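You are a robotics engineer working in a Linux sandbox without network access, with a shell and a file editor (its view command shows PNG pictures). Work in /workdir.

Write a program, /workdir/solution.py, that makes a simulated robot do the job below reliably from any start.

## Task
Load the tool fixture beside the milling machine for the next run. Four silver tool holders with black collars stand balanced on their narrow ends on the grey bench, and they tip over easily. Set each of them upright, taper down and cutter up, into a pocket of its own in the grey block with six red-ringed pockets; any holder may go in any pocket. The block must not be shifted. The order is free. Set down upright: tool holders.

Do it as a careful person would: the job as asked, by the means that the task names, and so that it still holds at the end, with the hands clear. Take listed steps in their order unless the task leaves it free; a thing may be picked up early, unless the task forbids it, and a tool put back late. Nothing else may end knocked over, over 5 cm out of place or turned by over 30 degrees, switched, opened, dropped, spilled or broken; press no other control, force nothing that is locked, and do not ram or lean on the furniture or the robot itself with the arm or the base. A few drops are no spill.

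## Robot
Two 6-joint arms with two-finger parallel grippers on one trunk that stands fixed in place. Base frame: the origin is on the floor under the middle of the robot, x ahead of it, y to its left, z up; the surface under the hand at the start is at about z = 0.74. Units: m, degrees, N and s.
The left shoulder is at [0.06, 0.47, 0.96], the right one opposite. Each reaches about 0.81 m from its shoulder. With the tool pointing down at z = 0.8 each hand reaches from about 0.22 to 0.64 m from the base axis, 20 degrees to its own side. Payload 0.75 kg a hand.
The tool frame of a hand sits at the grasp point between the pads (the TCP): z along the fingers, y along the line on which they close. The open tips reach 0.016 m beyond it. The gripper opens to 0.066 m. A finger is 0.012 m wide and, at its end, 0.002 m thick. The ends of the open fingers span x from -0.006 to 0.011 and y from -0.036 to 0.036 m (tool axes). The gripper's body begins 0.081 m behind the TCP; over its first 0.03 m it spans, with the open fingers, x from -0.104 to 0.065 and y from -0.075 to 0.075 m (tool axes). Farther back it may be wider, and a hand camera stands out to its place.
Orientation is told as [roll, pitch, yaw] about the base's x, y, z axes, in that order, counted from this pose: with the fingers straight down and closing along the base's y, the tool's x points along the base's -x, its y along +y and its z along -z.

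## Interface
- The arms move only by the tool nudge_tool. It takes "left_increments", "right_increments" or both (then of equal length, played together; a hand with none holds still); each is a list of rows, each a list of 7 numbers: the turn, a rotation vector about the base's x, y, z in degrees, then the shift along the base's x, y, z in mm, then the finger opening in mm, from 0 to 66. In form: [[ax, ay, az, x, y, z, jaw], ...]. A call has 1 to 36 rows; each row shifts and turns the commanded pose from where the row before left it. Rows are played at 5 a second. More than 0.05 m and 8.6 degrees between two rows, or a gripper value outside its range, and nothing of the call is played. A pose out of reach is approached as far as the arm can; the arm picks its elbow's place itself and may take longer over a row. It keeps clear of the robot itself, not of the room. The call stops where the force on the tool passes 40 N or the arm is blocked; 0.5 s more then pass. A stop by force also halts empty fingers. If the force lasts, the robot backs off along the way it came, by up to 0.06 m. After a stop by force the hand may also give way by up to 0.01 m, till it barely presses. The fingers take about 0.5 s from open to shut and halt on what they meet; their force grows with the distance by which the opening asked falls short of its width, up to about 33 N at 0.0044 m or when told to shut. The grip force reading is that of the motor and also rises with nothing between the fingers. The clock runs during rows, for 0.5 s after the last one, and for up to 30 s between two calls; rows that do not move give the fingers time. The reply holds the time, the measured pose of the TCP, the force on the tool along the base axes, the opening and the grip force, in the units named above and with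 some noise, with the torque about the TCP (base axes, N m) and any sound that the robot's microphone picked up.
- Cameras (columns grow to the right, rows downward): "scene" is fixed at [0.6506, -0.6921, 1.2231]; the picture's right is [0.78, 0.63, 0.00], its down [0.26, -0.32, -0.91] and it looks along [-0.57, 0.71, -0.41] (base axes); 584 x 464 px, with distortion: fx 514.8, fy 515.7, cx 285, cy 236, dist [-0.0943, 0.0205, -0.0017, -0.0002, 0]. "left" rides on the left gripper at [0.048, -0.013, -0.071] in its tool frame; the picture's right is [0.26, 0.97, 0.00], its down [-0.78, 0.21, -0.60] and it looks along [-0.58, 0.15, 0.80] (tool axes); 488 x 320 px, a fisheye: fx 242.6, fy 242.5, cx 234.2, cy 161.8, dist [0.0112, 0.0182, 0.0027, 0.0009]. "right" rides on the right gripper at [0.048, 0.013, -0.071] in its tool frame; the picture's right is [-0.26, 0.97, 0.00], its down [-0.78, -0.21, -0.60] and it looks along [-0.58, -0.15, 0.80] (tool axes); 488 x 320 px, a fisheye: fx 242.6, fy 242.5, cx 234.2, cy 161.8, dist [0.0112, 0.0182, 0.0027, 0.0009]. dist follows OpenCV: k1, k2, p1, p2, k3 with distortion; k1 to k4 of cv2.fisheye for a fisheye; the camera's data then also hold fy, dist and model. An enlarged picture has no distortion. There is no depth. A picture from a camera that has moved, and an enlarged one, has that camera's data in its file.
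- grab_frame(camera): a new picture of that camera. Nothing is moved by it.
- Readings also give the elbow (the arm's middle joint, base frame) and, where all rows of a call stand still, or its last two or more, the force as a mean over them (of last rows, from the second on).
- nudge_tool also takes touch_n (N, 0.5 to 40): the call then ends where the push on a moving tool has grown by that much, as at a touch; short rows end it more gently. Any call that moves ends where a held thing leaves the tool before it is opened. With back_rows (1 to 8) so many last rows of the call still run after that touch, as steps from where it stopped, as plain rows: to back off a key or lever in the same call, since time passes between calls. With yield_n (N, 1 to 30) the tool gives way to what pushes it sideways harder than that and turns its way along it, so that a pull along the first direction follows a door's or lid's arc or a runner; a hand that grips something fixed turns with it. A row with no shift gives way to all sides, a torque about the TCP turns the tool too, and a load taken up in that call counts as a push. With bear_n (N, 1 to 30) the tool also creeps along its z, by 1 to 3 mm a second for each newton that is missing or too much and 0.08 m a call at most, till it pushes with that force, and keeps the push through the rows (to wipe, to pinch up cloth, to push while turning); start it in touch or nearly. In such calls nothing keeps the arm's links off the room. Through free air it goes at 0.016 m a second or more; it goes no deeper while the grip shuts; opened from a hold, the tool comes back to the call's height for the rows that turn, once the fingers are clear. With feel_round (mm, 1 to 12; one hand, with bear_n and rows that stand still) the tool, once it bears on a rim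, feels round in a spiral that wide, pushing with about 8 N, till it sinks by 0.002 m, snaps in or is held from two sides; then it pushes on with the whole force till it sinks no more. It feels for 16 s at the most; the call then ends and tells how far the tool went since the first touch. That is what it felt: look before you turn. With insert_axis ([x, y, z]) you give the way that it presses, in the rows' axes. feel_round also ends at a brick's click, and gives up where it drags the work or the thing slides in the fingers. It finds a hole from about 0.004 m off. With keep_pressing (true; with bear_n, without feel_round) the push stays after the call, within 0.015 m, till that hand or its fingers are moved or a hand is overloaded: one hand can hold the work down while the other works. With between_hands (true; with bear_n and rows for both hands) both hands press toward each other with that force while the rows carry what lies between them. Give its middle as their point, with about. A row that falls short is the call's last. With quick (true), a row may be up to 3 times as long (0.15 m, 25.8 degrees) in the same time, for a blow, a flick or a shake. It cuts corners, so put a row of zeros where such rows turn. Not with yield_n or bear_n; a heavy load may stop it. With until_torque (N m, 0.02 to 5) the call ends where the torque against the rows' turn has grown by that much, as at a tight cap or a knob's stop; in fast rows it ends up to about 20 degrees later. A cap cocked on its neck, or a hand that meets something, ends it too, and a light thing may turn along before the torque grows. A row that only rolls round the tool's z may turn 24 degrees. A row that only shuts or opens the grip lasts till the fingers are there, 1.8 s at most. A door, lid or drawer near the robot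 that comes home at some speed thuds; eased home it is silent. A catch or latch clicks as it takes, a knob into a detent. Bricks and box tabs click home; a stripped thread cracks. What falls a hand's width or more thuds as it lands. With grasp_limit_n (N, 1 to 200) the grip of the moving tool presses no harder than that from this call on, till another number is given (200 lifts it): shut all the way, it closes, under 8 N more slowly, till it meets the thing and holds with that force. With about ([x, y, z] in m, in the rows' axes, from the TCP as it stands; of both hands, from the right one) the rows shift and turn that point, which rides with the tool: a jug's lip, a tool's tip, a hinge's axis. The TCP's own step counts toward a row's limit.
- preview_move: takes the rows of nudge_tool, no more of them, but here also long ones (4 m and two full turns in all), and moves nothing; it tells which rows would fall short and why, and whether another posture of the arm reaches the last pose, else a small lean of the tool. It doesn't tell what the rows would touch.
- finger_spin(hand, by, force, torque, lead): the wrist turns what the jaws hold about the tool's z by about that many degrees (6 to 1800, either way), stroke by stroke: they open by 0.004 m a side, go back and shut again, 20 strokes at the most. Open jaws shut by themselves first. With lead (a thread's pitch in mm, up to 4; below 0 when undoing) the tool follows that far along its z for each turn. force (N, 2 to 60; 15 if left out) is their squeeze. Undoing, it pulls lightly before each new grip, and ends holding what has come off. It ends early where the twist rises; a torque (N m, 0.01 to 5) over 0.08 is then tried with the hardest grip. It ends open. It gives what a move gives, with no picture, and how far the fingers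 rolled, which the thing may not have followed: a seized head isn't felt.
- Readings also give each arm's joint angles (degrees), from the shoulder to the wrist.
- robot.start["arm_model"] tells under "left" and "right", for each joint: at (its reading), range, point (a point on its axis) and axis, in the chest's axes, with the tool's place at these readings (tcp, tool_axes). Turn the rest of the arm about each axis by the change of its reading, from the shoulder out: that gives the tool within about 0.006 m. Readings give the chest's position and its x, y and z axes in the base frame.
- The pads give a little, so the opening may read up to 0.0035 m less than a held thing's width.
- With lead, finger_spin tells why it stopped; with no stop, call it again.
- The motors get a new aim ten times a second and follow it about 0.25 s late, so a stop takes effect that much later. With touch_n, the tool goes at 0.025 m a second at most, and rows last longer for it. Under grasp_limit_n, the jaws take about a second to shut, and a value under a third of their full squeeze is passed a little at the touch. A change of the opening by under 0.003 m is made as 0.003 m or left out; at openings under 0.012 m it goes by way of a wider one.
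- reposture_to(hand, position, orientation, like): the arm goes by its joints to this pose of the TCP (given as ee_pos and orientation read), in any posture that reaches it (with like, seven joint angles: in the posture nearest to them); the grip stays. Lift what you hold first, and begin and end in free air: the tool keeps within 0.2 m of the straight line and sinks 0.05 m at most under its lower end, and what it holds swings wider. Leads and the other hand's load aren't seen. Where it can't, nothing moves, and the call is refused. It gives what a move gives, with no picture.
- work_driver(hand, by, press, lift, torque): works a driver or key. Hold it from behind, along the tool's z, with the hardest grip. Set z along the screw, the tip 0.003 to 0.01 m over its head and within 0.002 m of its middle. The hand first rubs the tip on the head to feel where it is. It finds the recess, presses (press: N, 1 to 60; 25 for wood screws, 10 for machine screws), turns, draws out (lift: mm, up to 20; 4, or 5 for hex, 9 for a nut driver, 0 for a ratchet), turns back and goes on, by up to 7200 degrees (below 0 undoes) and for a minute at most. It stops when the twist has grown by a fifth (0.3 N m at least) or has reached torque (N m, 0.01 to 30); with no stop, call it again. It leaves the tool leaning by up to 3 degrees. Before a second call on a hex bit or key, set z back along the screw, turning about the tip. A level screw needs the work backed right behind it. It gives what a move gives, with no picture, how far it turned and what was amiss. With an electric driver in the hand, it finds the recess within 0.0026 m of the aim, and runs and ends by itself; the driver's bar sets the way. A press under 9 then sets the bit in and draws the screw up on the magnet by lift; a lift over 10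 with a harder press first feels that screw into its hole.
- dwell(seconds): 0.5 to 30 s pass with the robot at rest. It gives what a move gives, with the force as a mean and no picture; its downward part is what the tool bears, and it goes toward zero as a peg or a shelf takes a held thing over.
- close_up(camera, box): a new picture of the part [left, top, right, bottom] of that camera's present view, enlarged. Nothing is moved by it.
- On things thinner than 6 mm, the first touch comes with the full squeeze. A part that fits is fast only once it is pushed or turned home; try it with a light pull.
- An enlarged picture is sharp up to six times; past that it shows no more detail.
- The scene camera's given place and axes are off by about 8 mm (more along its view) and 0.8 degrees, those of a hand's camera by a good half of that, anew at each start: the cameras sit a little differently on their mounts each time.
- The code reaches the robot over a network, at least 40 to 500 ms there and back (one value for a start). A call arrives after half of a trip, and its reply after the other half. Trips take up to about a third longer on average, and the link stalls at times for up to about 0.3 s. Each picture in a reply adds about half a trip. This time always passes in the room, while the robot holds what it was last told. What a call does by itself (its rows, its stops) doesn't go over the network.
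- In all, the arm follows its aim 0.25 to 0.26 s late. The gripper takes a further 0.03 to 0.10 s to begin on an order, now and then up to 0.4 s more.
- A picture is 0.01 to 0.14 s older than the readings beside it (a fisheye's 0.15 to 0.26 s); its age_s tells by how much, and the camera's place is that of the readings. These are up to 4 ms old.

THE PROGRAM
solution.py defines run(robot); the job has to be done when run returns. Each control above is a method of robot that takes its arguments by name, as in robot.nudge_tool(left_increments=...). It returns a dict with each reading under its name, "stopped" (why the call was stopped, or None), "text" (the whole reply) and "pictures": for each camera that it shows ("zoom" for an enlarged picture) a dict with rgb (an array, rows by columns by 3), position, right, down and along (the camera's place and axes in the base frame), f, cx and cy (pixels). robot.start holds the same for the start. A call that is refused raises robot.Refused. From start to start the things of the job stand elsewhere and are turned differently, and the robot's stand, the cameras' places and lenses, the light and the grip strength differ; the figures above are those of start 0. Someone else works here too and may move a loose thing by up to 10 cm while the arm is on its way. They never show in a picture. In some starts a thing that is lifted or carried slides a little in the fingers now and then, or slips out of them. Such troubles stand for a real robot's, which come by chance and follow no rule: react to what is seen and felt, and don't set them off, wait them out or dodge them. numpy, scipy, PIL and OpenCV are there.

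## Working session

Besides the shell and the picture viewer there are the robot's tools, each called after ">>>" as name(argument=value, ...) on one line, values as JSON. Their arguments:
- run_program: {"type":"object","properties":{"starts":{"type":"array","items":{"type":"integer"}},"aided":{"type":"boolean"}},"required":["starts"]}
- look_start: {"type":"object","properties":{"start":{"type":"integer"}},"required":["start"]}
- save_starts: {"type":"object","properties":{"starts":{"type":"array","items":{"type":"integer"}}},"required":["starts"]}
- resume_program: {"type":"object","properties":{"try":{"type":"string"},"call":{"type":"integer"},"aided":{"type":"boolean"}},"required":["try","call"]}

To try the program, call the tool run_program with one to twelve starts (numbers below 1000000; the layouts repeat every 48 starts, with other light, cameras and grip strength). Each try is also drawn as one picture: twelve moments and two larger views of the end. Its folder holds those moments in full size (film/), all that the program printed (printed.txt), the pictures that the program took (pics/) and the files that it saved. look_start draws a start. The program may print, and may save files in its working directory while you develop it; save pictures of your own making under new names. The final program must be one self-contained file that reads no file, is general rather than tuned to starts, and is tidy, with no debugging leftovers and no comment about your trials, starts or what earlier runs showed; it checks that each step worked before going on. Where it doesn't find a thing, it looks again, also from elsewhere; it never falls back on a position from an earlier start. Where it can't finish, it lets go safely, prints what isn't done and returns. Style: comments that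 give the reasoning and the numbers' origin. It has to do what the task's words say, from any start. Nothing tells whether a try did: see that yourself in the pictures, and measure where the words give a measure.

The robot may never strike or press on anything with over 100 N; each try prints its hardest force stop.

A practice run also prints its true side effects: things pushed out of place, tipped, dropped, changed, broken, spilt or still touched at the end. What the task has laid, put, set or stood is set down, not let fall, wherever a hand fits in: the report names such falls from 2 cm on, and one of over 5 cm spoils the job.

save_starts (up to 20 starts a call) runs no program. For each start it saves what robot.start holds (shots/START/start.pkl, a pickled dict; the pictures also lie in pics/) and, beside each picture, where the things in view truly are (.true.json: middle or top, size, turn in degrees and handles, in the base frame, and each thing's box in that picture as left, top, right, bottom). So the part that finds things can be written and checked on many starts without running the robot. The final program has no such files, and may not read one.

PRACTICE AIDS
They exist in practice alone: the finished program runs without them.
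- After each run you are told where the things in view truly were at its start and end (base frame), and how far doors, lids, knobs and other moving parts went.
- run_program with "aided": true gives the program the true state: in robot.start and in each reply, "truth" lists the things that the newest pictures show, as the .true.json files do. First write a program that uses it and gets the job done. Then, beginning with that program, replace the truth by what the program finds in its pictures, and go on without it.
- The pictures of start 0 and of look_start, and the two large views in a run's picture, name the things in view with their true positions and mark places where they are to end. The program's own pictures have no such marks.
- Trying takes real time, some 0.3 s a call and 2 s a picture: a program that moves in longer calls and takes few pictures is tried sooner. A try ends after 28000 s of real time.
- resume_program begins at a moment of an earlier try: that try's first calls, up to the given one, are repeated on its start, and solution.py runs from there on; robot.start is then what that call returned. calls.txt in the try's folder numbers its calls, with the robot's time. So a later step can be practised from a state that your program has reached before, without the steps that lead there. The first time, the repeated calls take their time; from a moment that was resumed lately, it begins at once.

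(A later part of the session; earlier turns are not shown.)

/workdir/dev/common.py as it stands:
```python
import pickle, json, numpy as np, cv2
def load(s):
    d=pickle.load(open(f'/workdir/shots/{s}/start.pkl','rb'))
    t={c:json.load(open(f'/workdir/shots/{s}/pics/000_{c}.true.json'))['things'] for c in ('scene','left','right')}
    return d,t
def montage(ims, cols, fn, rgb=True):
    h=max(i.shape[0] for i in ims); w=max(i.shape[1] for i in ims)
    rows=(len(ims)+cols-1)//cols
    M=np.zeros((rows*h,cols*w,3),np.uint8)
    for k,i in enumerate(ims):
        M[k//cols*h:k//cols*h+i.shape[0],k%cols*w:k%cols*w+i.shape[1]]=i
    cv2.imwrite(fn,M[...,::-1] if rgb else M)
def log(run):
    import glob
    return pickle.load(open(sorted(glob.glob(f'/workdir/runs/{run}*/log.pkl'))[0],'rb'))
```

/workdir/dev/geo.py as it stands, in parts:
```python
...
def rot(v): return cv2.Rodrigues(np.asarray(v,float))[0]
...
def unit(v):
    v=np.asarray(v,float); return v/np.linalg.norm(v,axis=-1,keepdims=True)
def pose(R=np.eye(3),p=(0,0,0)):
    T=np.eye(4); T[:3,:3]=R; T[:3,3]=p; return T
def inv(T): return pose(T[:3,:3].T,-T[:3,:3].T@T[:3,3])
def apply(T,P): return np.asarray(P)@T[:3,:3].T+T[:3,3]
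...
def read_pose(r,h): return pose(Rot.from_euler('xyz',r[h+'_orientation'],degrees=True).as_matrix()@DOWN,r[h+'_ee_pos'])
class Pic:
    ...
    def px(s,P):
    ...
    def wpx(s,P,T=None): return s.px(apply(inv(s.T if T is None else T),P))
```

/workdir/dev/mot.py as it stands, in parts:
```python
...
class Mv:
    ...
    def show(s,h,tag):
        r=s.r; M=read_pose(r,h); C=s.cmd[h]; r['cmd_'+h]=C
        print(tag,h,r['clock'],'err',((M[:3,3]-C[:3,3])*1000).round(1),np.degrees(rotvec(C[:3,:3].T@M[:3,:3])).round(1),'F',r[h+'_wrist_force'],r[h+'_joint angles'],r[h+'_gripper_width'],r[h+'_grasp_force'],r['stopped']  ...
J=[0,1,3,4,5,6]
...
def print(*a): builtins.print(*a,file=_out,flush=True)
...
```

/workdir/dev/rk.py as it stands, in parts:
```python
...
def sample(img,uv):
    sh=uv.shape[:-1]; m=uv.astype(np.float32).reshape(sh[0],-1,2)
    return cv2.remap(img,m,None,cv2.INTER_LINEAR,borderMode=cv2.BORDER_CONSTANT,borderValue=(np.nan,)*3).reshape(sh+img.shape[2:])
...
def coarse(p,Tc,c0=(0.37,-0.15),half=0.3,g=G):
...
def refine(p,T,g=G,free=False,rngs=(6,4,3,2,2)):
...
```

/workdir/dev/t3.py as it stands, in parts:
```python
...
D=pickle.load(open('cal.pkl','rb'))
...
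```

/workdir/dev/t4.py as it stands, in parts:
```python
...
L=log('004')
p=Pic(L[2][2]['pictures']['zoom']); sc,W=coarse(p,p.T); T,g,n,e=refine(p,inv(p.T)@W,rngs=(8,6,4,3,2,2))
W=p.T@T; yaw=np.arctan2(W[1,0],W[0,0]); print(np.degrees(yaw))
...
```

```bash
cd /workdir; cat runs/006*/dbg.txt | sed 's/  */ /g; s/, 0.0,/,/'
```

```text
 right 3.0 err [1.4 1.7 1.4] [-0.9 0.4 -0.2] F [8.4, -0.2, -0.1] [-7.4, -21.6, 113.4, 0.9, 88.6, -0.6] 0.066 0.1 
go left 6.3 err [ -0.6 -0.9 -13.7] [1.2 1.9 0.2] F [10.6, -14.9, 0.7] [50.6, 12.7, 98.2, 3.4, 26.0, -3.7] 0.066 0.1 
z cmd [0. 0. 3.] got [ 0. -0.9 -12.2] rot [-0.7 1.8 -1. ] F [10. -1. -5.] q [50.5, 12.6, 98.3, 3.4, 26.0, -3.6]
z cmd [0. 0. 6.] got [ -1.4 -0.5 -11.7] rot [-0.7 2.1 -1. ] F [ 2. 0. -8.] q [50.5, 12.4, 98.3, 3.4, 26.6, -3.6]
z cmd [0. 0. 9.] got [ -1. -0.7 -10. ] rot [-0.7 2.2 -1. ] F [ 3. -0. -9.] q [50.5, 12.3, 97.9, 3.4, 27.1, -3.6]
z cmd [ 0. 0. 12.] got [-0.9 -0.7 -6. ] rot [-0.7 2.2 -1. ] F [ 2. -1. -9.] q [50.5, 12.1, 97.4, 3.4, 27.7, -3.6]
z cmd [ 0. 0. 15.] got [-0.6 -0.4 -3.4] rot [-0.7 2.2 -0.9] F [ 2. 1. -9.] q [50.5, 11.9, 97.1, 3.1, 28.2, -3.4]
z cmd [ 0. 0. 12.] got [-0.4 -0.5 -2.9] rot [-0.7 2.1 -1. ] F [10. -0. -2.] q [50.5, 11.9, 97.1, 3.2, 28.2, -3.4]
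z cmd [0. 0. 9.] got [ 0.1 -0.3 -1.8] rot [-0.7 1.7 -0.9] F [13. 1. 0.] q [50.5, 11.9, 97.1, 3.2, 27.7, -3.4]
z cmd [0. 0. 6.] got [ 0.3 0. -2.6] rot [-0.7 1.4 -0.9] F [15. 0. 2.] q [50.5, 11.9, 97.4, 3.2, 27.2, -3.4]
z cmd [0. 0. 3.] got [ 0.1 -0.3 -3.9] rot [-0.7 1.2 -0.9] F [13. 0. 2.] q [50.5, 11.9, 97.8, 3.2, 26.6, -3.4]
z cmd [0. 0. 0.] got [-0.1 -0.4 -5. ] rot [-0.7 1. -0.9] F [13. -1. 2.] q [50.5, 11.9, 98.1, 3.3, 26.1, -3.5]
z cmd [ 0. 0. -3.] got [-0.3 -0.4 -6.5] rot [-0.7 0.9 -0.9] F [10. -0. 4.] q [50.5, 11.8, 98.5, 3.3, 25.6, -3.5]
z cmd [ 0. 0. -6.] got [-0.4 -0.6 -7.5] rot [-0.7 0.6 -1. ] F [ 9. -0. 3.] q [50.5, 11.8, 98.9, 3.6, 24.9, -3.8]
r cmd [3. 0. 0.] got [-0.3 -0.4 -6.1] rot [-0.6 0.9 -0.9] F [-9. 1. -6.] q [50.5, 11.8, 98.5, 3.5, 25.6, -3.7]
r cmd [ 6. -0. 0.] got [ 2.7 -0.6 -0.3] rot [-0.6 0.3 -0.9] F [-12. -0. -5.] q [50.5, 11.8, 97.6, 3.4, 26.0, -3.7]
r cmd [9. 0. 0.] got [ 5.4 -0.4 3.4] rot [-0.6 -0.1 -0.9] F [-15. -0. -3.] q [50.5, 11.9, 96.8, 3.4, 26.2, -3.7]
r cmd [12. 0. 0.] got [ 8.1 -0.2 3.3] rot [-0.6 -0.1 -0.9] F [-16. -0. -3.] q [50.5, 12.4, 96.2, 3.4, 26.4, -3.7]
r cmd [15. -0. 0.] got [11. -0.3 3.1] rot [-0.6 -0.1 -0.9] F [-16. -1. -3.] q [50.5, 13.0, 95.4, 3.4, 26.6, -3.7]
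r cmd [12. 0. 0.] got [11.1 -0.3 3.1] rot [-0.6 -0.1 -0.9] F [ 1. -1. 3.] q [50.5, 13.0, 95.4, 3.4, 26.6, -3.7]
r cmd [9. 0. 0.] got [ 8.8 -0.2 -1.1] rot [-0.7 0.5 -1. ] F [8. 0. 3.] q [50.5, 13.0, 96.0, 3.4, 26.6, -3.7]
r cmd [ 6. -0. 0.] got [ 5.9 -0.2 -6.2] rot [-0.7 1.1 -1. ] F [13. 0. 2.] q [50.5, 13.0, 96.7, 3.4, 26.5, -3.7]
r cmd [3. 0. 0.] got [ 3.4 -0.1 -11.1] rot [-0.7 1.6 -1. ] F [17. -1. -0.] q [50.5, 13.0, 97.5, 3.4, 26.3, -3.7]
r cmd [0. 0. 0.] got [ 0.5 -0. -13.7] rot [-0.7 1.9 -0.9] F [19. 1. -0.] q [50.5, 12.8, 98.2, 3.4, 26.0, -3.7]
r cmd [-3. -0. 0.] got [ -2.4 -0.4 -13.2] rot [-0.7 1.9 -0.9] F [19. 1. -0.] q [50.5, 12.2, 98.9, 3.4, 25.9, -3.7]
r cmd [-6. 0. 0.] got [ -5.2 -0.3 -13.3] rot [-0.7 1.9 -0.9] F [19. -1. -0.] q [50.5, 11.7, 99.6, 3.5, 25.7, -3.7]
t cmd [-0. 3. 0.] got [-3. 1.7 -9.7] rot [-0.7 1.4 -1. ] F [-5. -1. -6.] q [50.2, 11.7, 99.1, 4.0, 25.7, -4.5]
t cmd [0. 6. 0.] got [-2.8 4. -9. ] rot [-0.7 1.3 -1. ] F [-5. -2. -6.] q [49.8, 11.7, 99.0, 4.7, 25.7, -5.3]
t cmd [-0. 9. 0.] got [-2.8 6.6 -8.6] rot [-0.8 1.2 -1. ] F [-3. -1. -4.] q [49.5, 11.7, 99.0, 5.3, 25.7, -6.1]
t cmd [-0. 12. 0.] got [-2.3 10.5 -8. ] rot [-0.7 1.1 -1. ] F [-4. -2. -5.] q [48.9, 11.7, 98.9, 6.1, 25.7, -7.3]
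t cmd [ 0. 15. 0.] got [-2.4 13.9 -7.6] rot [-0.8 1. -1. ] F [-4. -1. -5.] q [48.4, 11.7, 98.9, 6.9, 25.7, -8.3]
t cmd [-0. 12. 0.] got [-2.3 13.5 -7.4] rot [-0.7 1. -0.8] F [-4. 1. -5.] q [48.6, 11.7, 98.9, 6.4, 25.7, -7.6]
t cmd [-0. 9. 0.] got [-2. 11.1 -7.1] rot [-0.7 1.1 -0.8] F [-0. 2. -4.] q [48.9, 11.7, 98.8, 5.7, 25.8, -6.8]
t cmd [0. 6. 0.] got [-2. 7.9 -7. ] rot [-0.7 1.1 -0.7] F [-0. 1. -4.] q [49.4, 11.7, 98.8, 5.1, 25.8, -5.8]
t cmd [-0. 3. 0.] got [-2.2 4.5 -6.9] rot [-0.7 1.1 -0.9] F [-2. 2. -3.] q [49.8, 11.6, 98.8, 4.3, 25.8, -4.8]
t cmd [0. 0. 0.] got [-2. 1.7 -6.8] rot [-0.7 1.1 -0.8] F [-1. 1. -3.] q [50.2, 11.6, 98.8, 3.6, 25.8, -3.9]
t cmd [ 0. -3. 0.] got [-1.7 -1.3 -6.4] rot [-0.7 1.1 -0.8] F [ 1. 1. -2.] q [50.7, 11.6, 98.8, 2.9, 25.8, -2.9]
t cmd [-0. -6. 0.] got [-1.8 -4.6 -6.5] rot [-0.6 1.1 -0.8] F [-4. 2. -4.] q [51.2, 11.6, 98.8, 2.1, 25.7, -1.9]
slow[0, 0, -30] cmd [ 0. 0. -30.] got [ -1.1 -1.2 -21.5] rot [-0.7 -0.4 -1. ] F [ 1. -1. 7.] q [50.6, 12.5, 101.4, 4.2, 20.9, -4.4]
 fb cmd [ 1.1 1.2 -38.5] got [ 0.1 2.5 -29.9] rot [-0.3 -0.1 0.2] F [1. 1. 6.] q [50.7, 13.3, 101.7, 0.8, 19.9, -0.6]
 fb cmd [ 1. -1.3 -38.6] got [ 0.1 0.2 -31. ] rot [0.3 0. 0.3] F [-3. 0. 3.] q [51.2, 13.4, 101.7, -1.6, 19.8, 1.6]
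 fb cmd [ 0.9 -1.5 -37.6] got [ -0.2 -2. -31.4] rot [-0. -0. -0.3] F [-7. -1. 1.] q [51.2, 13.5, 101.7, 0.1, 19.9, -0.1]
 fb cmd [ 1.1 0.5 -36.2] got [ -0.5 -1. -31.6] rot [ 0. 0.2 -0.3] F [-10. -2. 0.] q [51.1, 13.5, 101.7, 0.6, 20.1, -0.8]
 fb cmd [ 1.6 1.5 -34.6] got [ -0.9 0.5 -32.1] rot [ 0.1 0.4 -0. ] F [-12. 0. -2.] q [51.0, 13.5, 101.7, 0.0, 20.2, -0.1]
 dwell cmd [ 1.6 1.5 -34.6] got [ -0.4 0.9 -31.8] rot [ 0.1 0.4 -0. ] F [-7. 0. -1.] q [50.9, 13.5, 101.5, 0.0, 20.4, -0.1]
slow[30, 0, 0] cmd [30. 0. 0.] got [27.7 -0.6 1.8] rot [-0.9 0. -1.2] F [-16. -1. -3.] q [50.4, 16.1, 91.0, 4.0, 28.0, -4.2]
 fb cmd [32.3 0.6 -1.8] got [29.2 2.2 0.1] rot [0.2 0.2 0.6] F [-16. 1. -2.] q [51.0, 16.6, 90.6, -1.1, 28.1, 1.2]
 fb cmd [33.1 -1.6 -1.9] got [30.6 -0.6 -0.1] rot [-0. 0.2 0. ] F [-15. -0. -1.] q [51.1, 16.8, 90.4, -0.1, 28.1, 0.1]
 fb cmd [32.6 -1. -1.8] got [31.8 -0.8 0.7] rot [ 0.1 -0.2 -0.1] F [-1. -0. 4.] q [51.1, 16.8, 90.3, 0.1, 27.7, -0.2]
 fb cmd [30.8 -0.2 -2.5] got [31.2 -0.3 -1. ] rot [ 0.1 -0.1 -0.2] F [5. 1. 4.] q [51.1, 16.8, 90.6, 0.0, 27.5, -0.2]
 fb cmd [29.6 0. -1.5] got [30. -0.6 -2.8] rot [ 0. 0.2 -0.2] F [ 8. -1. 3.] q [51.0, 16.8, 90.9, 0.2, 27.5, -0.4]
 dwell cmd [29.6 0. -1.5] got [29.8 -0.3 -3.3] rot [-0.1 0.2 -0.1] F [ 1. -1. 1.] q [51.0, 16.8, 90.9, 0.6, 27.5, -0.6]
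slow[0, 20, 20] cmd [ 0. 20. 20.] got [ 3.1 18.9 5.7] rot [-0.9 1.7 -0.8] F [18. 0. -1.] q [47.7, 12.1, 95.3, 7.1, 29.6, -8.5]
 fb cmd [-3.1 21.1 34.3] got [-0.5 22.6 19.3] rot [-0. 0.3 0.2] F [18. 2. 1.] q [47.8, 10.3, 95.8, 4.3, 29.4, -5.9]
 fb cmd [-2.6 18.5 35. ] got [-0.3 21.1 20.1] rot [-0.1 0. -0.2] F [19. 2. 1.] q [47.9, 10.1, 96.0, 4.9, 29.0, -6.6]
 fb cmd [-2.3 17.4 34.9] got [-0.2 19.5 20.3] rot [ 0.1 -0. -0.1] F [14. 3. -0.] q [48.2, 10.1, 96.0, 4.1, 29.0, -5.8]
 fb cmd [-2.1 17.9 34.6] got [-0.3 19.4 20.4] rot [ 0.1 -0.1 -0.1] F [11. 0. -3.] q [48.2, 10.1, 96.1, 4.1, 29.0, -5.8]
 fb cmd [-1.8 18.6 34.2] got [-0.5 19.9 20.7] rot [-0.1 -0. 0.3] F [ 2. 0. -7.] q [48.2, 10.1, 96.1, 3.6, 29.0, -4.8]
 dwell cmd [-1.8 18.6 34.2] got [-0.2 19.9 22.2] rot [-0.1 -0.2 0.3] F [ 7. 1. -4.] q [48.3, 9.9, 96.0, 3.5, 29.1, -4.8]
```

```bash
cd /workdir/dev; cat > t7.py <<'E'
from common import *; from rk import *
from scipy.sparse import lil_matrix
np.set_printoptions(suppress=True,linewidth=200,precision=2)
def fm(g,w):
    xn,xf,zt,dy,a,t0,c=g; P=[];Tn=[];O=[]
    for s in(-1,1):
        y=w/2+dy
        for p0,p1,n,o in (([xn,y,zt],[xf,y,zt],6,[0,-1,0]),([xf,y,zt],[xf-a*.04,y,zt-.04],16,[0,-1,0]),([xn,y+t0,zt],[xn+a*.03,y+t0+c*.03,zt-.03],16,[1,0,1])):
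            m=np.array([1,s,1]); p0=np.array(p0)*m;p1=np.array(p1)*m
            for t in np.linspace(.15,.85,n) if n==6 else np.linspace(.05,1,n): P.append(p0+t*(p1-p0)); Tn.append(unit(p1-p0)); O.append(np.array(o)*m)
    return np.array(P),np.array(Tn),np.array(O,float)
def normals(p,T,P,Tn,O):
    u=p.px(apply(T,P)); t=p.px(apply(T,P+Tn*1e-4))-u; o=p.px(apply(T,P+O*1e-4))-u
    n=unit(np.stack([t[:,1],-t[:,0]],-1)); n*=np.sign((n*o).sum(-1))[:,None]; return u,n
def ed(p,T,mod,rng):
    u,n=normals(p,T,*mod)
    s=np.arange(-rng-1,rng+1.01,0.5); pr=sample(p.g,u[:,None]+s[None,:,None]*n[:,None])
    gr=np.nan_to_num(pr[:,4:]-pr[:,:-4]); s=s[2:-2]
    i=np.clip((gr*np.exp(-0.5*(s/rng)**2)).argmax(1),1,len(s)-2); j=np.arange(len(u))
    a,b,c=gr[j,i-1],gr[j,i],gr[j,i+1]; d=s[i]+0.5*np.clip(0.5*(a-c)/np.minimum(a-2*b+c,-1e-6),-1,1)
    return u+d[:,None]*n,n,b>15
obs=[]
for s in range(36):
    d,t=load(s)
    for h in('left','right'):
        p=Pic(d['pictures'][h]); obs.append([p,inv(p.T)@read_pose(d,h),d[h+'_gripper_width'],len(obs)])
L=log('004'); obs.append([Pic(L[20][2]['pictures']['left']),obs[0][1],0.0301,0])
print([inv(obs[i][1])[:3,3]*1000 for i in (0,1,10,11)])
g=np.array([0.0075,-0.003,0.016,0,0.22,0.002,0.45]); X=np.zeros((72,6)); rs=np.random.default_rng(0)
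sig=np.r_[[.003]*3,[.005]*3]
for p,T,w,i in obs:
    p.g=p.rgb.astype(np.float32).mean(-1)
    if w<.05: continue
    mod=fm(g,w); u,n=normals(p,T,*mod); D=rs.normal(size=(3000,3))*.004
    U_=p.px(apply(T,mod[0])[None]+D[:,None]); lg=np.log(p.g+10)
    sc=np.nan_to_num(np.clip(sample(lg,U_+3*n)-sample(lg,U_-3*n),-.5,.5)).mean(1); X[i,:3]=D[sc.argmax()]
for rng in (5,3,2,2):
    E=[ed(p,pose(rot(X[i,3:]),X[i,:3])@T,fm(g,w),rng) for p,T,w,i in obs]
    for it in range(3):
        H=np.zeros((7+432,)*2); b=np.zeros(7+432); allr=[]
        for (p,T,w,i),(e,n,ok) in zip(obs,E):
            f=lambda x:((p.px(apply(pose(rot(x[10:]),x[7:10])@T,fm(x[:7],w)[0]))-e)*n).sum(-1)[ok]
            x=np.r_[g,X[i]]; r=f(x); Jm=np.array([(f(x+d)-r)/1e-6 for d in np.eye(13)*1e-6]).T; wt=1/(1+(r/(rng/5))**2)/0.25
            ix=np.r_[0:7,7+6*i:13+6*i]; H[np.ix_(ix,ix)]+=Jm.T@(Jm*wt[:,None]); b[ix]+=Jm.T@(wt*r); allr.append(np.median(np.abs(r)))
        pr=np.r_[[1e-3]*7,np.tile(sig**-2,72)]; dx=-np.linalg.solve(H+np.diag(pr),b+pr*np.r_[[0]*7,X.ravel()]); g=g+dx[:7]; X+=dx[7:].reshape(-1,6)
    print(g*1000,np.median(allr),np.max(allr),allr[-1],X.std(0)*1000,X[::2].mean(0)*1000,X[1::2].mean(0)*1000)
for i in (0,1,2,3,8,9): print(-X[i,:3]*1000,-np.degrees(X[i,3:]))
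print(np.abs(X).max(0)*1000)
ims=[]
for k in (0,1,72,9):
    p,T,w,i=obs[k]; im=cv2.resize(p.rgb,None,fx=1.5,fy=1.5)
    for q in p.px(apply(pose(rot(X[i,3:]),X[i,:3])@T,fm(g,w)[0])): cv2.circle(im,tuple(np.round(q*1.5+.25).astype(int)),1,(255,0,0),-1)
    ims.append(im)
def box(im,p,Tc,M,lo,hi,col):
    C=np.array([[(lo,hi)[a][0],(lo,hi)[b][1],(lo,hi)[c][2]] for a in(0,1) for b in(0,1) for c in(0,1)]); u=p.wpx(apply(M,C),Tc).round().astype(int)
    for a in range(8):
        for b in(1,2,4):
            if not a&b: cv2.line(im,tuple(u[a]),tuple(u[a|b]),col,1)
p=Pic(L[2][2]['pictures']['zoom']); sc,W=coarse(p,p.T); T,_,n,e=refine(p,inv(p.T)@W,rngs=(8,6,4,3,2,2)); Tc=pose(rot([0,0,np.radians(14)]),[.353,-.118,.81])@inv(T)
for k,h,E in ((4,'right',pose(rot(np.radians([-.4,0,-4.3])),[.002,0,-.002])),(5,'left',pose(rot(np.radians([-.7,.6,3.])),[.002,-.004,.003]))):
    p=Pic(L[k][2]['pictures']['zoom']); im=(255*(p.rgb/255.)**.6).astype(np.uint8); M=read_pose(L[0][2],h)@E
    box(im,p,Tc,M,[-.025,-.075,-.115],[.028,.075,-.055],(255,0,0)); box(im,p,Tc,M,[-.12,-.025,-.15],[-.05,.025,-.095],(0,255,0)); box(im,p,Tc,M,[.035,-.03,-.095],[.065,.03,-.062],(255,255,0)); box(im,p,Tc,M,[-.035,-.035,-.22],[.035,.035,-.11],(0,0,255))
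    box(im,p,Tc,M,[-.003,-.033,.016],[.008,.033,.016],(255,0,255))
    ims.append(im)
montage(ims,2,'a.png')
E
python3 t7.py
```

```text
[array([ 47.32, -13.15, -71.53]), array([ 48.37,  12.58, -71.56]), array([ 47.18, -13.26, -71.69]), array([ 48.52,  12.45, -71.51])]
[ 10.82  -0.98  16.94   0.7  191.24  -5.57 433.72] 0.2369131157467852 0.7015157816659008 0.7015157816659008 [ 2.83  2.9   4.33  4.12 11.23 13.03] [ -1.15  -0.43   0.03 -10.2    9.64  11.69] [  2.07  -0.26  -0.5   -9.47 -10.53  -9.99]
[ 10.38  -1.96  17.74   1.06 185.09  -6.24 474.78] 0.2332111794318863 1.095033753237145 1.095033753237145 [ 2.62  2.92  4.62  2.85 10.32 12.71] [-0.93 -0.38  0.04 -6.58  9.41 11.67] [  1.8   -0.21  -0.45  -5.71  -9.91 -10.68]
[ 10.06  -1.91  17.47   1.04 191.    -5.33 464.27] 0.24671296215134178 1.15713852330592 1.15713852330592 [ 2.48  2.92  4.63  2.2   7.01 11.34] [-0.59 -0.29  0.08 -4.47  6.17 10.21] [ 1.4  -0.14 -0.39 -3.82 -6.29 -9.39]
[ 10.09  -1.57  16.91   0.85 195.52  -4.55 447.54] 0.21429476910503453 0.9792050958079641 0.9792050958079641 [ 2.43  2.91  4.64  2.22  6.11 10.53] [-0.53 -0.28  0.09 -4.34  5.01  9.4 ] [ 1.37 -0.13 -0.39 -3.63 -5.41 -8.56]
[ 0.76  0.99 -6.94] [ 0.63 -0.03 -0.47]
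[-3.4  -2.9  -4.09] [ 0.3   0.06 -0.02]
[-1.23  3.37  0.21] [ 0.35 -0.23 -0.68]
[-3.08  0.14 -0.63] [0.23 0.31 0.4 ]
[ 2.69 -1.36  2.77] [ 0.14 -0.51 -0.23]
[-3.24 -3.8  -4.4 ] [0.18 0.22 0.7 ]
[ 5.44  8.75 10.58 10.93 11.93 26.76]
```

View /workdir/dev/a.png

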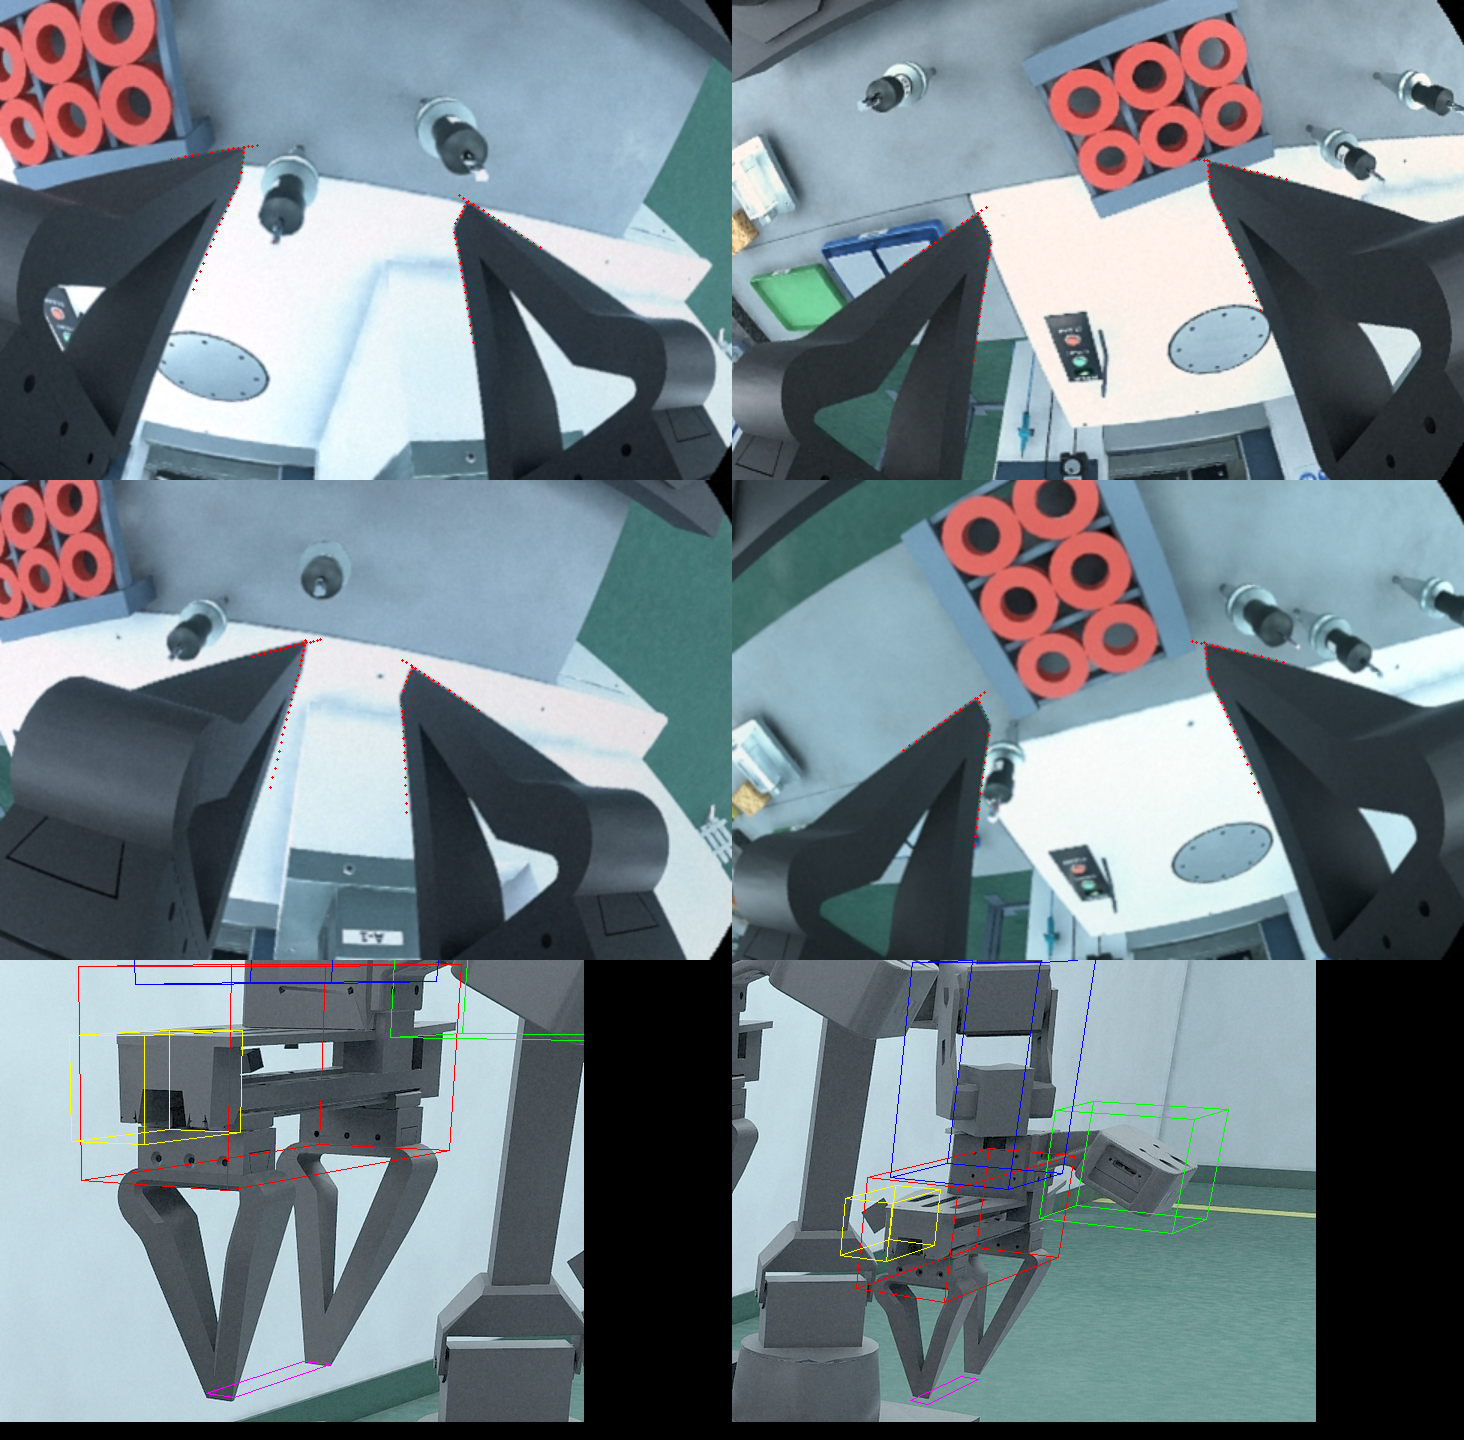

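```bash
cd /workdir/dev; python3 - <<'E'
s=open('t7.py').read()
s=s.replace("xn,xf,zt,dy,a,t0,c=g;","xn,xf,zt,dy,a,t0,c,b=g;").replace("[xn+a*.03,","[xn+b*.03,").replace("0.22,0.002,0.45])","0.28,0.002,0.45,0.25])").replace("0.0075,-0.003,0.016","0.008,-0.003,0.016")
s=s.replace("7+432","8+432").replace("x[10:]),x[7:10]","x[11:]),x[8:11]").replace("x[:7]","x[:8]").replace("np.eye(13)","np.eye(14)").replace("np.r_[0:7,7+6*i:13+6*i]","np.r_[0:8,8+6*i:14+6*i]").replace("[1e-3]*7","[1e-3]*8").replace("[0]*7","[0]*8").replace("dx[7:]","dx[8:]").replace("(5,3,2,2)","(5,3,3,2,2,2)")
s=s.replace("sig=np.r_[[.003]*3,[.005]*3]","sig=np.r_[.003,.003,.0045,[.006]*3]")
s=s[:s.index("def box")]+"montage(ims[:3:2],2,'a.png')"
open('t7.py','w').write(s)
E
python3 t7.py
python3 - <<'E'
from common import *; from geo import *
# top view of the surroundings at bench height
ims=[]
for s in (0,8,29,23):
    d,t=load(s); p=Pic(d['pictures']['scene']); ax=np.arange(0.0,0.9,0.002); ay=np.arange(0.6,-0.7,-0.002)
    P=np.stack(np.broadcast_arrays(ax[None,:],ay[:,None],0.74),-1)
    im=cv2.remap(p.rgb,p.wpx(P).astype(np.float32),None,cv2.INTER_LINEAR)
    im[::50,::2]=(255,255,0); im[::2,::50]=(255,255,0)
    for x in t['scene']: cv2.circle(im,(int(x['centre'][0]*500),int((0.6-x['centre'][1])*500)),4,(255,0,255),-1)
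    ims.append(im)
montage(ims,4,'b.png')
E
```

```text
[array([ 47.32, -13.15, -71.53]), array([ 48.37,  12.58, -71.56]), array([ 47.18, -13.26, -71.69]), array([ 48.52,  12.45, -71.51])]
[  8.33  -2.9   18.55   1.47 177.23  -2.76 294.88 236.61] 0.2175751375634336 0.9505915427231428 0.7158301722909393 [ 2.82  2.72  3.56  6.92 11.91 13.57] [-0.43 -0.16 -0.47 -4.36  8.09 12.13] [  1.5   -0.24  -0.2   -4.23 -11.26  -8.84]
[  7.9   -3.77  20.44   1.81 175.79  -3.05 292.83 247.33] 0.1825109189585259 1.1091028402644654 1.1091028402644654 [ 2.75  2.75  4.39  5.63 13.06 14.57] [-0.75 -0.3  -0.46 -5.45 12.31 14.02] [  1.5   -0.18  -0.33  -3.85 -12.46 -11.25]
[  8.01  -3.53  19.93   1.61 174.1   -2.77 288.96 248.15] 0.16922837215617634 1.0252873294332674 1.0252873294332674 [ 2.77  2.74  4.6   5.7  13.96 14.23] [-0.88 -0.36 -0.45 -5.57 13.07 13.73] [  1.72  -0.21  -0.45  -3.9  -13.51 -10.71]
[  8.27  -3.33  19.66   1.57 177.8   -3.19 306.3  242.9 ] 0.1788540281446349 1.1593969303590979 1.1593969303590979 [ 2.69  2.75  4.62  4.8  10.67 13.83] [-0.58 -0.28 -0.35 -4.66  9.87 13.42] [  1.41  -0.15  -0.35  -3.3  -10.2  -10.35]
[  8.37  -3.18  19.41   1.48 179.15  -3.13 309.44 241.59] 0.1769172382094693 1.1312413774400292 1.1312413774400292 [ 2.68  2.75  4.62  4.68 10.33 13.62] [-0.56 -0.28 -0.35 -4.6   9.43 13.17] [  1.4   -0.15  -0.35  -3.14  -9.82 -10.13]
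[  8.4   -3.12  19.33   1.46 180.2   -3.12 312.   240.93] 0.17064799966846061 1.1359511904521482 1.1359511904521482 [ 2.69  2.75  4.61  4.61 10.17 13.45] [-0.56 -0.26 -0.36 -4.46  9.23 12.99] [  1.39  -0.16  -0.33  -3.18  -9.68 -10.04]
[ 1.18  1.15 -6.26] [ 0.79 -0.42 -0.64]
[-3.54 -2.55 -3.48] [0.61 0.26 0.08]
[-1.28  3.03  1.07] [ 0.24 -0.38 -0.85]
[-3.2   0.1  -0.25] [0.2  0.58 0.61]
[ 0.45 -0.3  -0.96] [ 0.19 -0.27 -1.08]
[-3.42 -3.52 -3.71] [0.42 0.46 0.84]
[ 7.56  8.3  11.6  15.29 16.75 37.92]
```

View /workdir/dev/a.png

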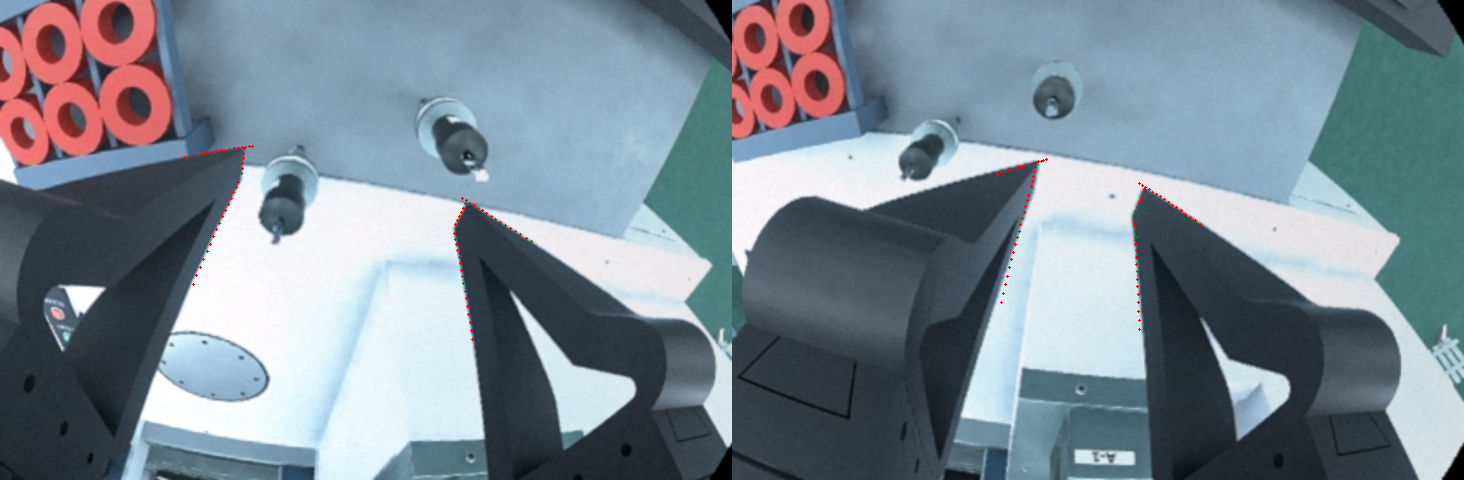

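View /workdir/dev/b.png

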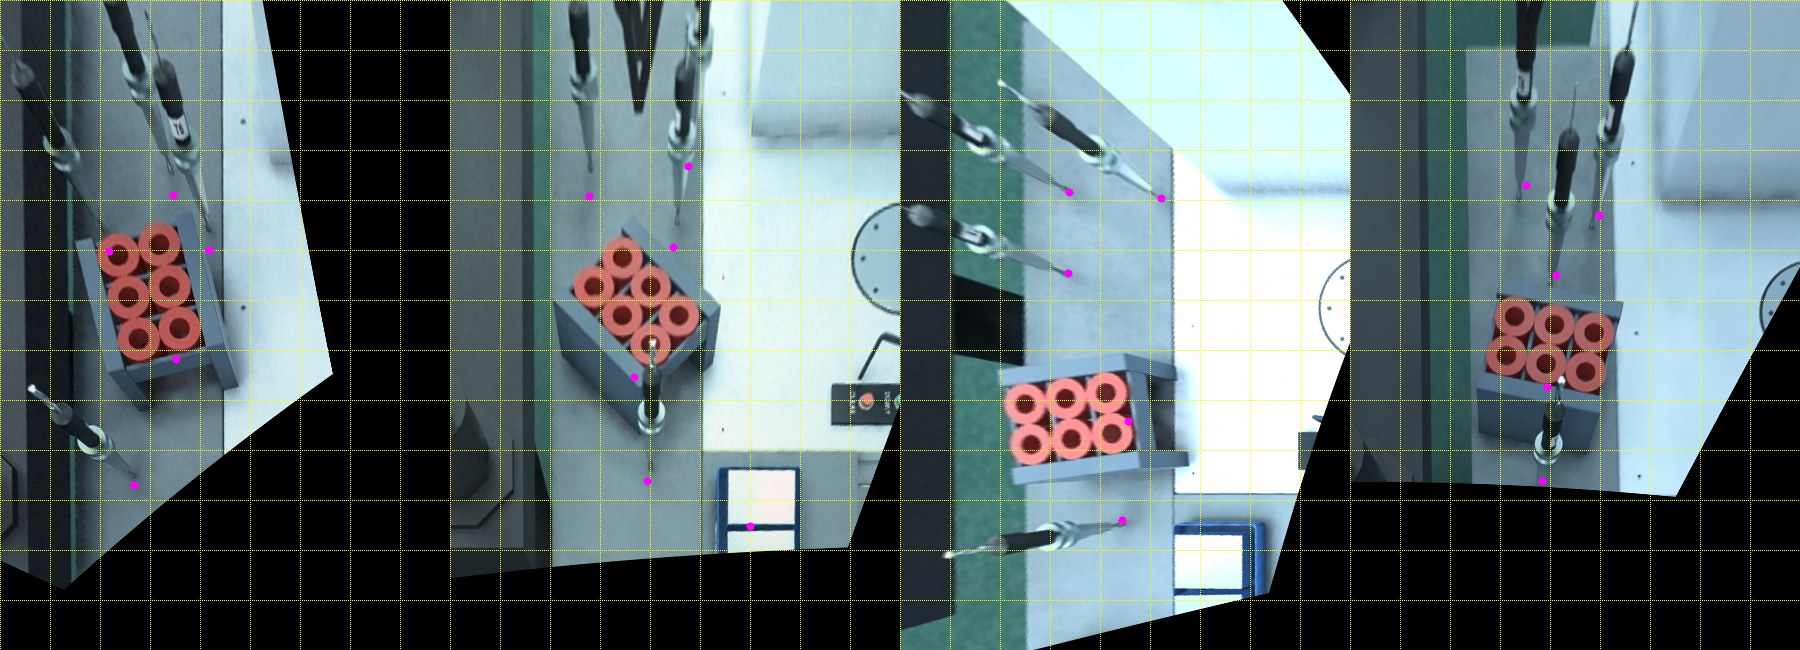

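```bash
cd /workdir/dev; python3 - <<'E'
s=open('t7.py').read()
s=s.replace("xn,xf,zt,dy,a,t0,c,b=g;","xn,xf,zt,dy,a,e,c,b=g; t0=0.002;").replace("[xf-a*.04,y,zt-.04]","[xf-a*.04,y+e*.04,zt-.04]").replace("0.28,0.002,0.45,0.25])","0.22,0.08,0.45,0.22])")
open('t7.py','w').write(s)
E
python3 t7.py
```

```text
[array([ 47.32, -13.15, -71.53]), array([ 48.37,  12.58, -71.56]), array([ 47.18, -13.26, -71.69]), array([ 48.52,  12.45, -71.51])]
[  8.96  -0.9   14.4   -0.05 342.17  95.15 419.91 204.92] 0.1174236601456109 0.25269646984120875 0.13790326559284888 [2.32 3.19 4.98 4.19 3.49 5.48] [ 0.21 -0.12  0.17 -0.16 -1.6   1.63] [ 1.08 -0.06 -0.48 -0.39 -1.29 -0.51]
[  8.92  -0.84  14.47  -0.03 351.03  94.63 411.67 207.38] 0.10161443325541075 0.29202683730791357 0.1426762302568363 [2.3  3.13 4.97 4.47 3.34 5.64] [ 0.24 -0.14  0.18 -0.26 -1.88  1.76] [ 1.03 -0.03 -0.47  0.06 -0.87 -0.83]
[  8.92  -0.84  14.48  -0.02 351.07  94.51 410.98 207.48] 0.09772431533018594 0.2314879772976174 0.13042736895501755 [2.31 3.12 4.98 4.46 3.27 5.65] [ 0.24 -0.14  0.18 -0.29 -1.88  1.8 ] [ 1.03 -0.02 -0.47  0.08 -0.87 -0.83]
[  8.92  -0.83  14.46  -0.03 351.19  94.57 412.49 206.96] 0.09618571919003431 0.1742873353716809 0.12978285775198894 [2.3  3.13 4.97 4.32 3.05 5.65] [ 0.23 -0.14  0.18 -0.3  -1.78  1.73] [ 1.03 -0.02 -0.48  0.09 -0.8  -0.84]
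[  8.92  -0.83  14.46  -0.03 351.32  94.59 412.21 207.01] 0.09599103023093913 0.19872964720371722 0.12790087206137685 [2.3  3.13 4.97 4.3  3.08 5.66] [ 0.23 -0.14  0.18 -0.3  -1.81  1.75] [ 1.03 -0.02 -0.48  0.08 -0.85 -0.86]
[  8.92  -0.83  14.46  -0.03 351.32  94.62 412.8  206.85] 0.09443261317174136 0.20580715360085577 0.12481353634525466 [2.3  3.13 4.97 4.3  3.07 5.65] [ 0.23 -0.15  0.18 -0.31 -1.79  1.73] [ 1.03 -0.02 -0.48  0.09 -0.82 -0.85]
[ 0.28  1.21 -6.83] [ 0.74  0.25 -0.01]
[-3.02 -2.92 -4.36] [ 0.29 -0.17 -0.49]
[-2.88  3.43  0.11] [ 0.11  0.62 -0.2 ]
[-2.95  0.42 -1.39] [0.17 0.34 0.21]
[ 1.85 -1.43  2.45] [-0.07 -0.11  0.19]
[-3.1  -4.38 -4.64] [-0.16  0.13  0.32]
[ 5.99 10.17 15.15 12.86 10.89 13.36]
```

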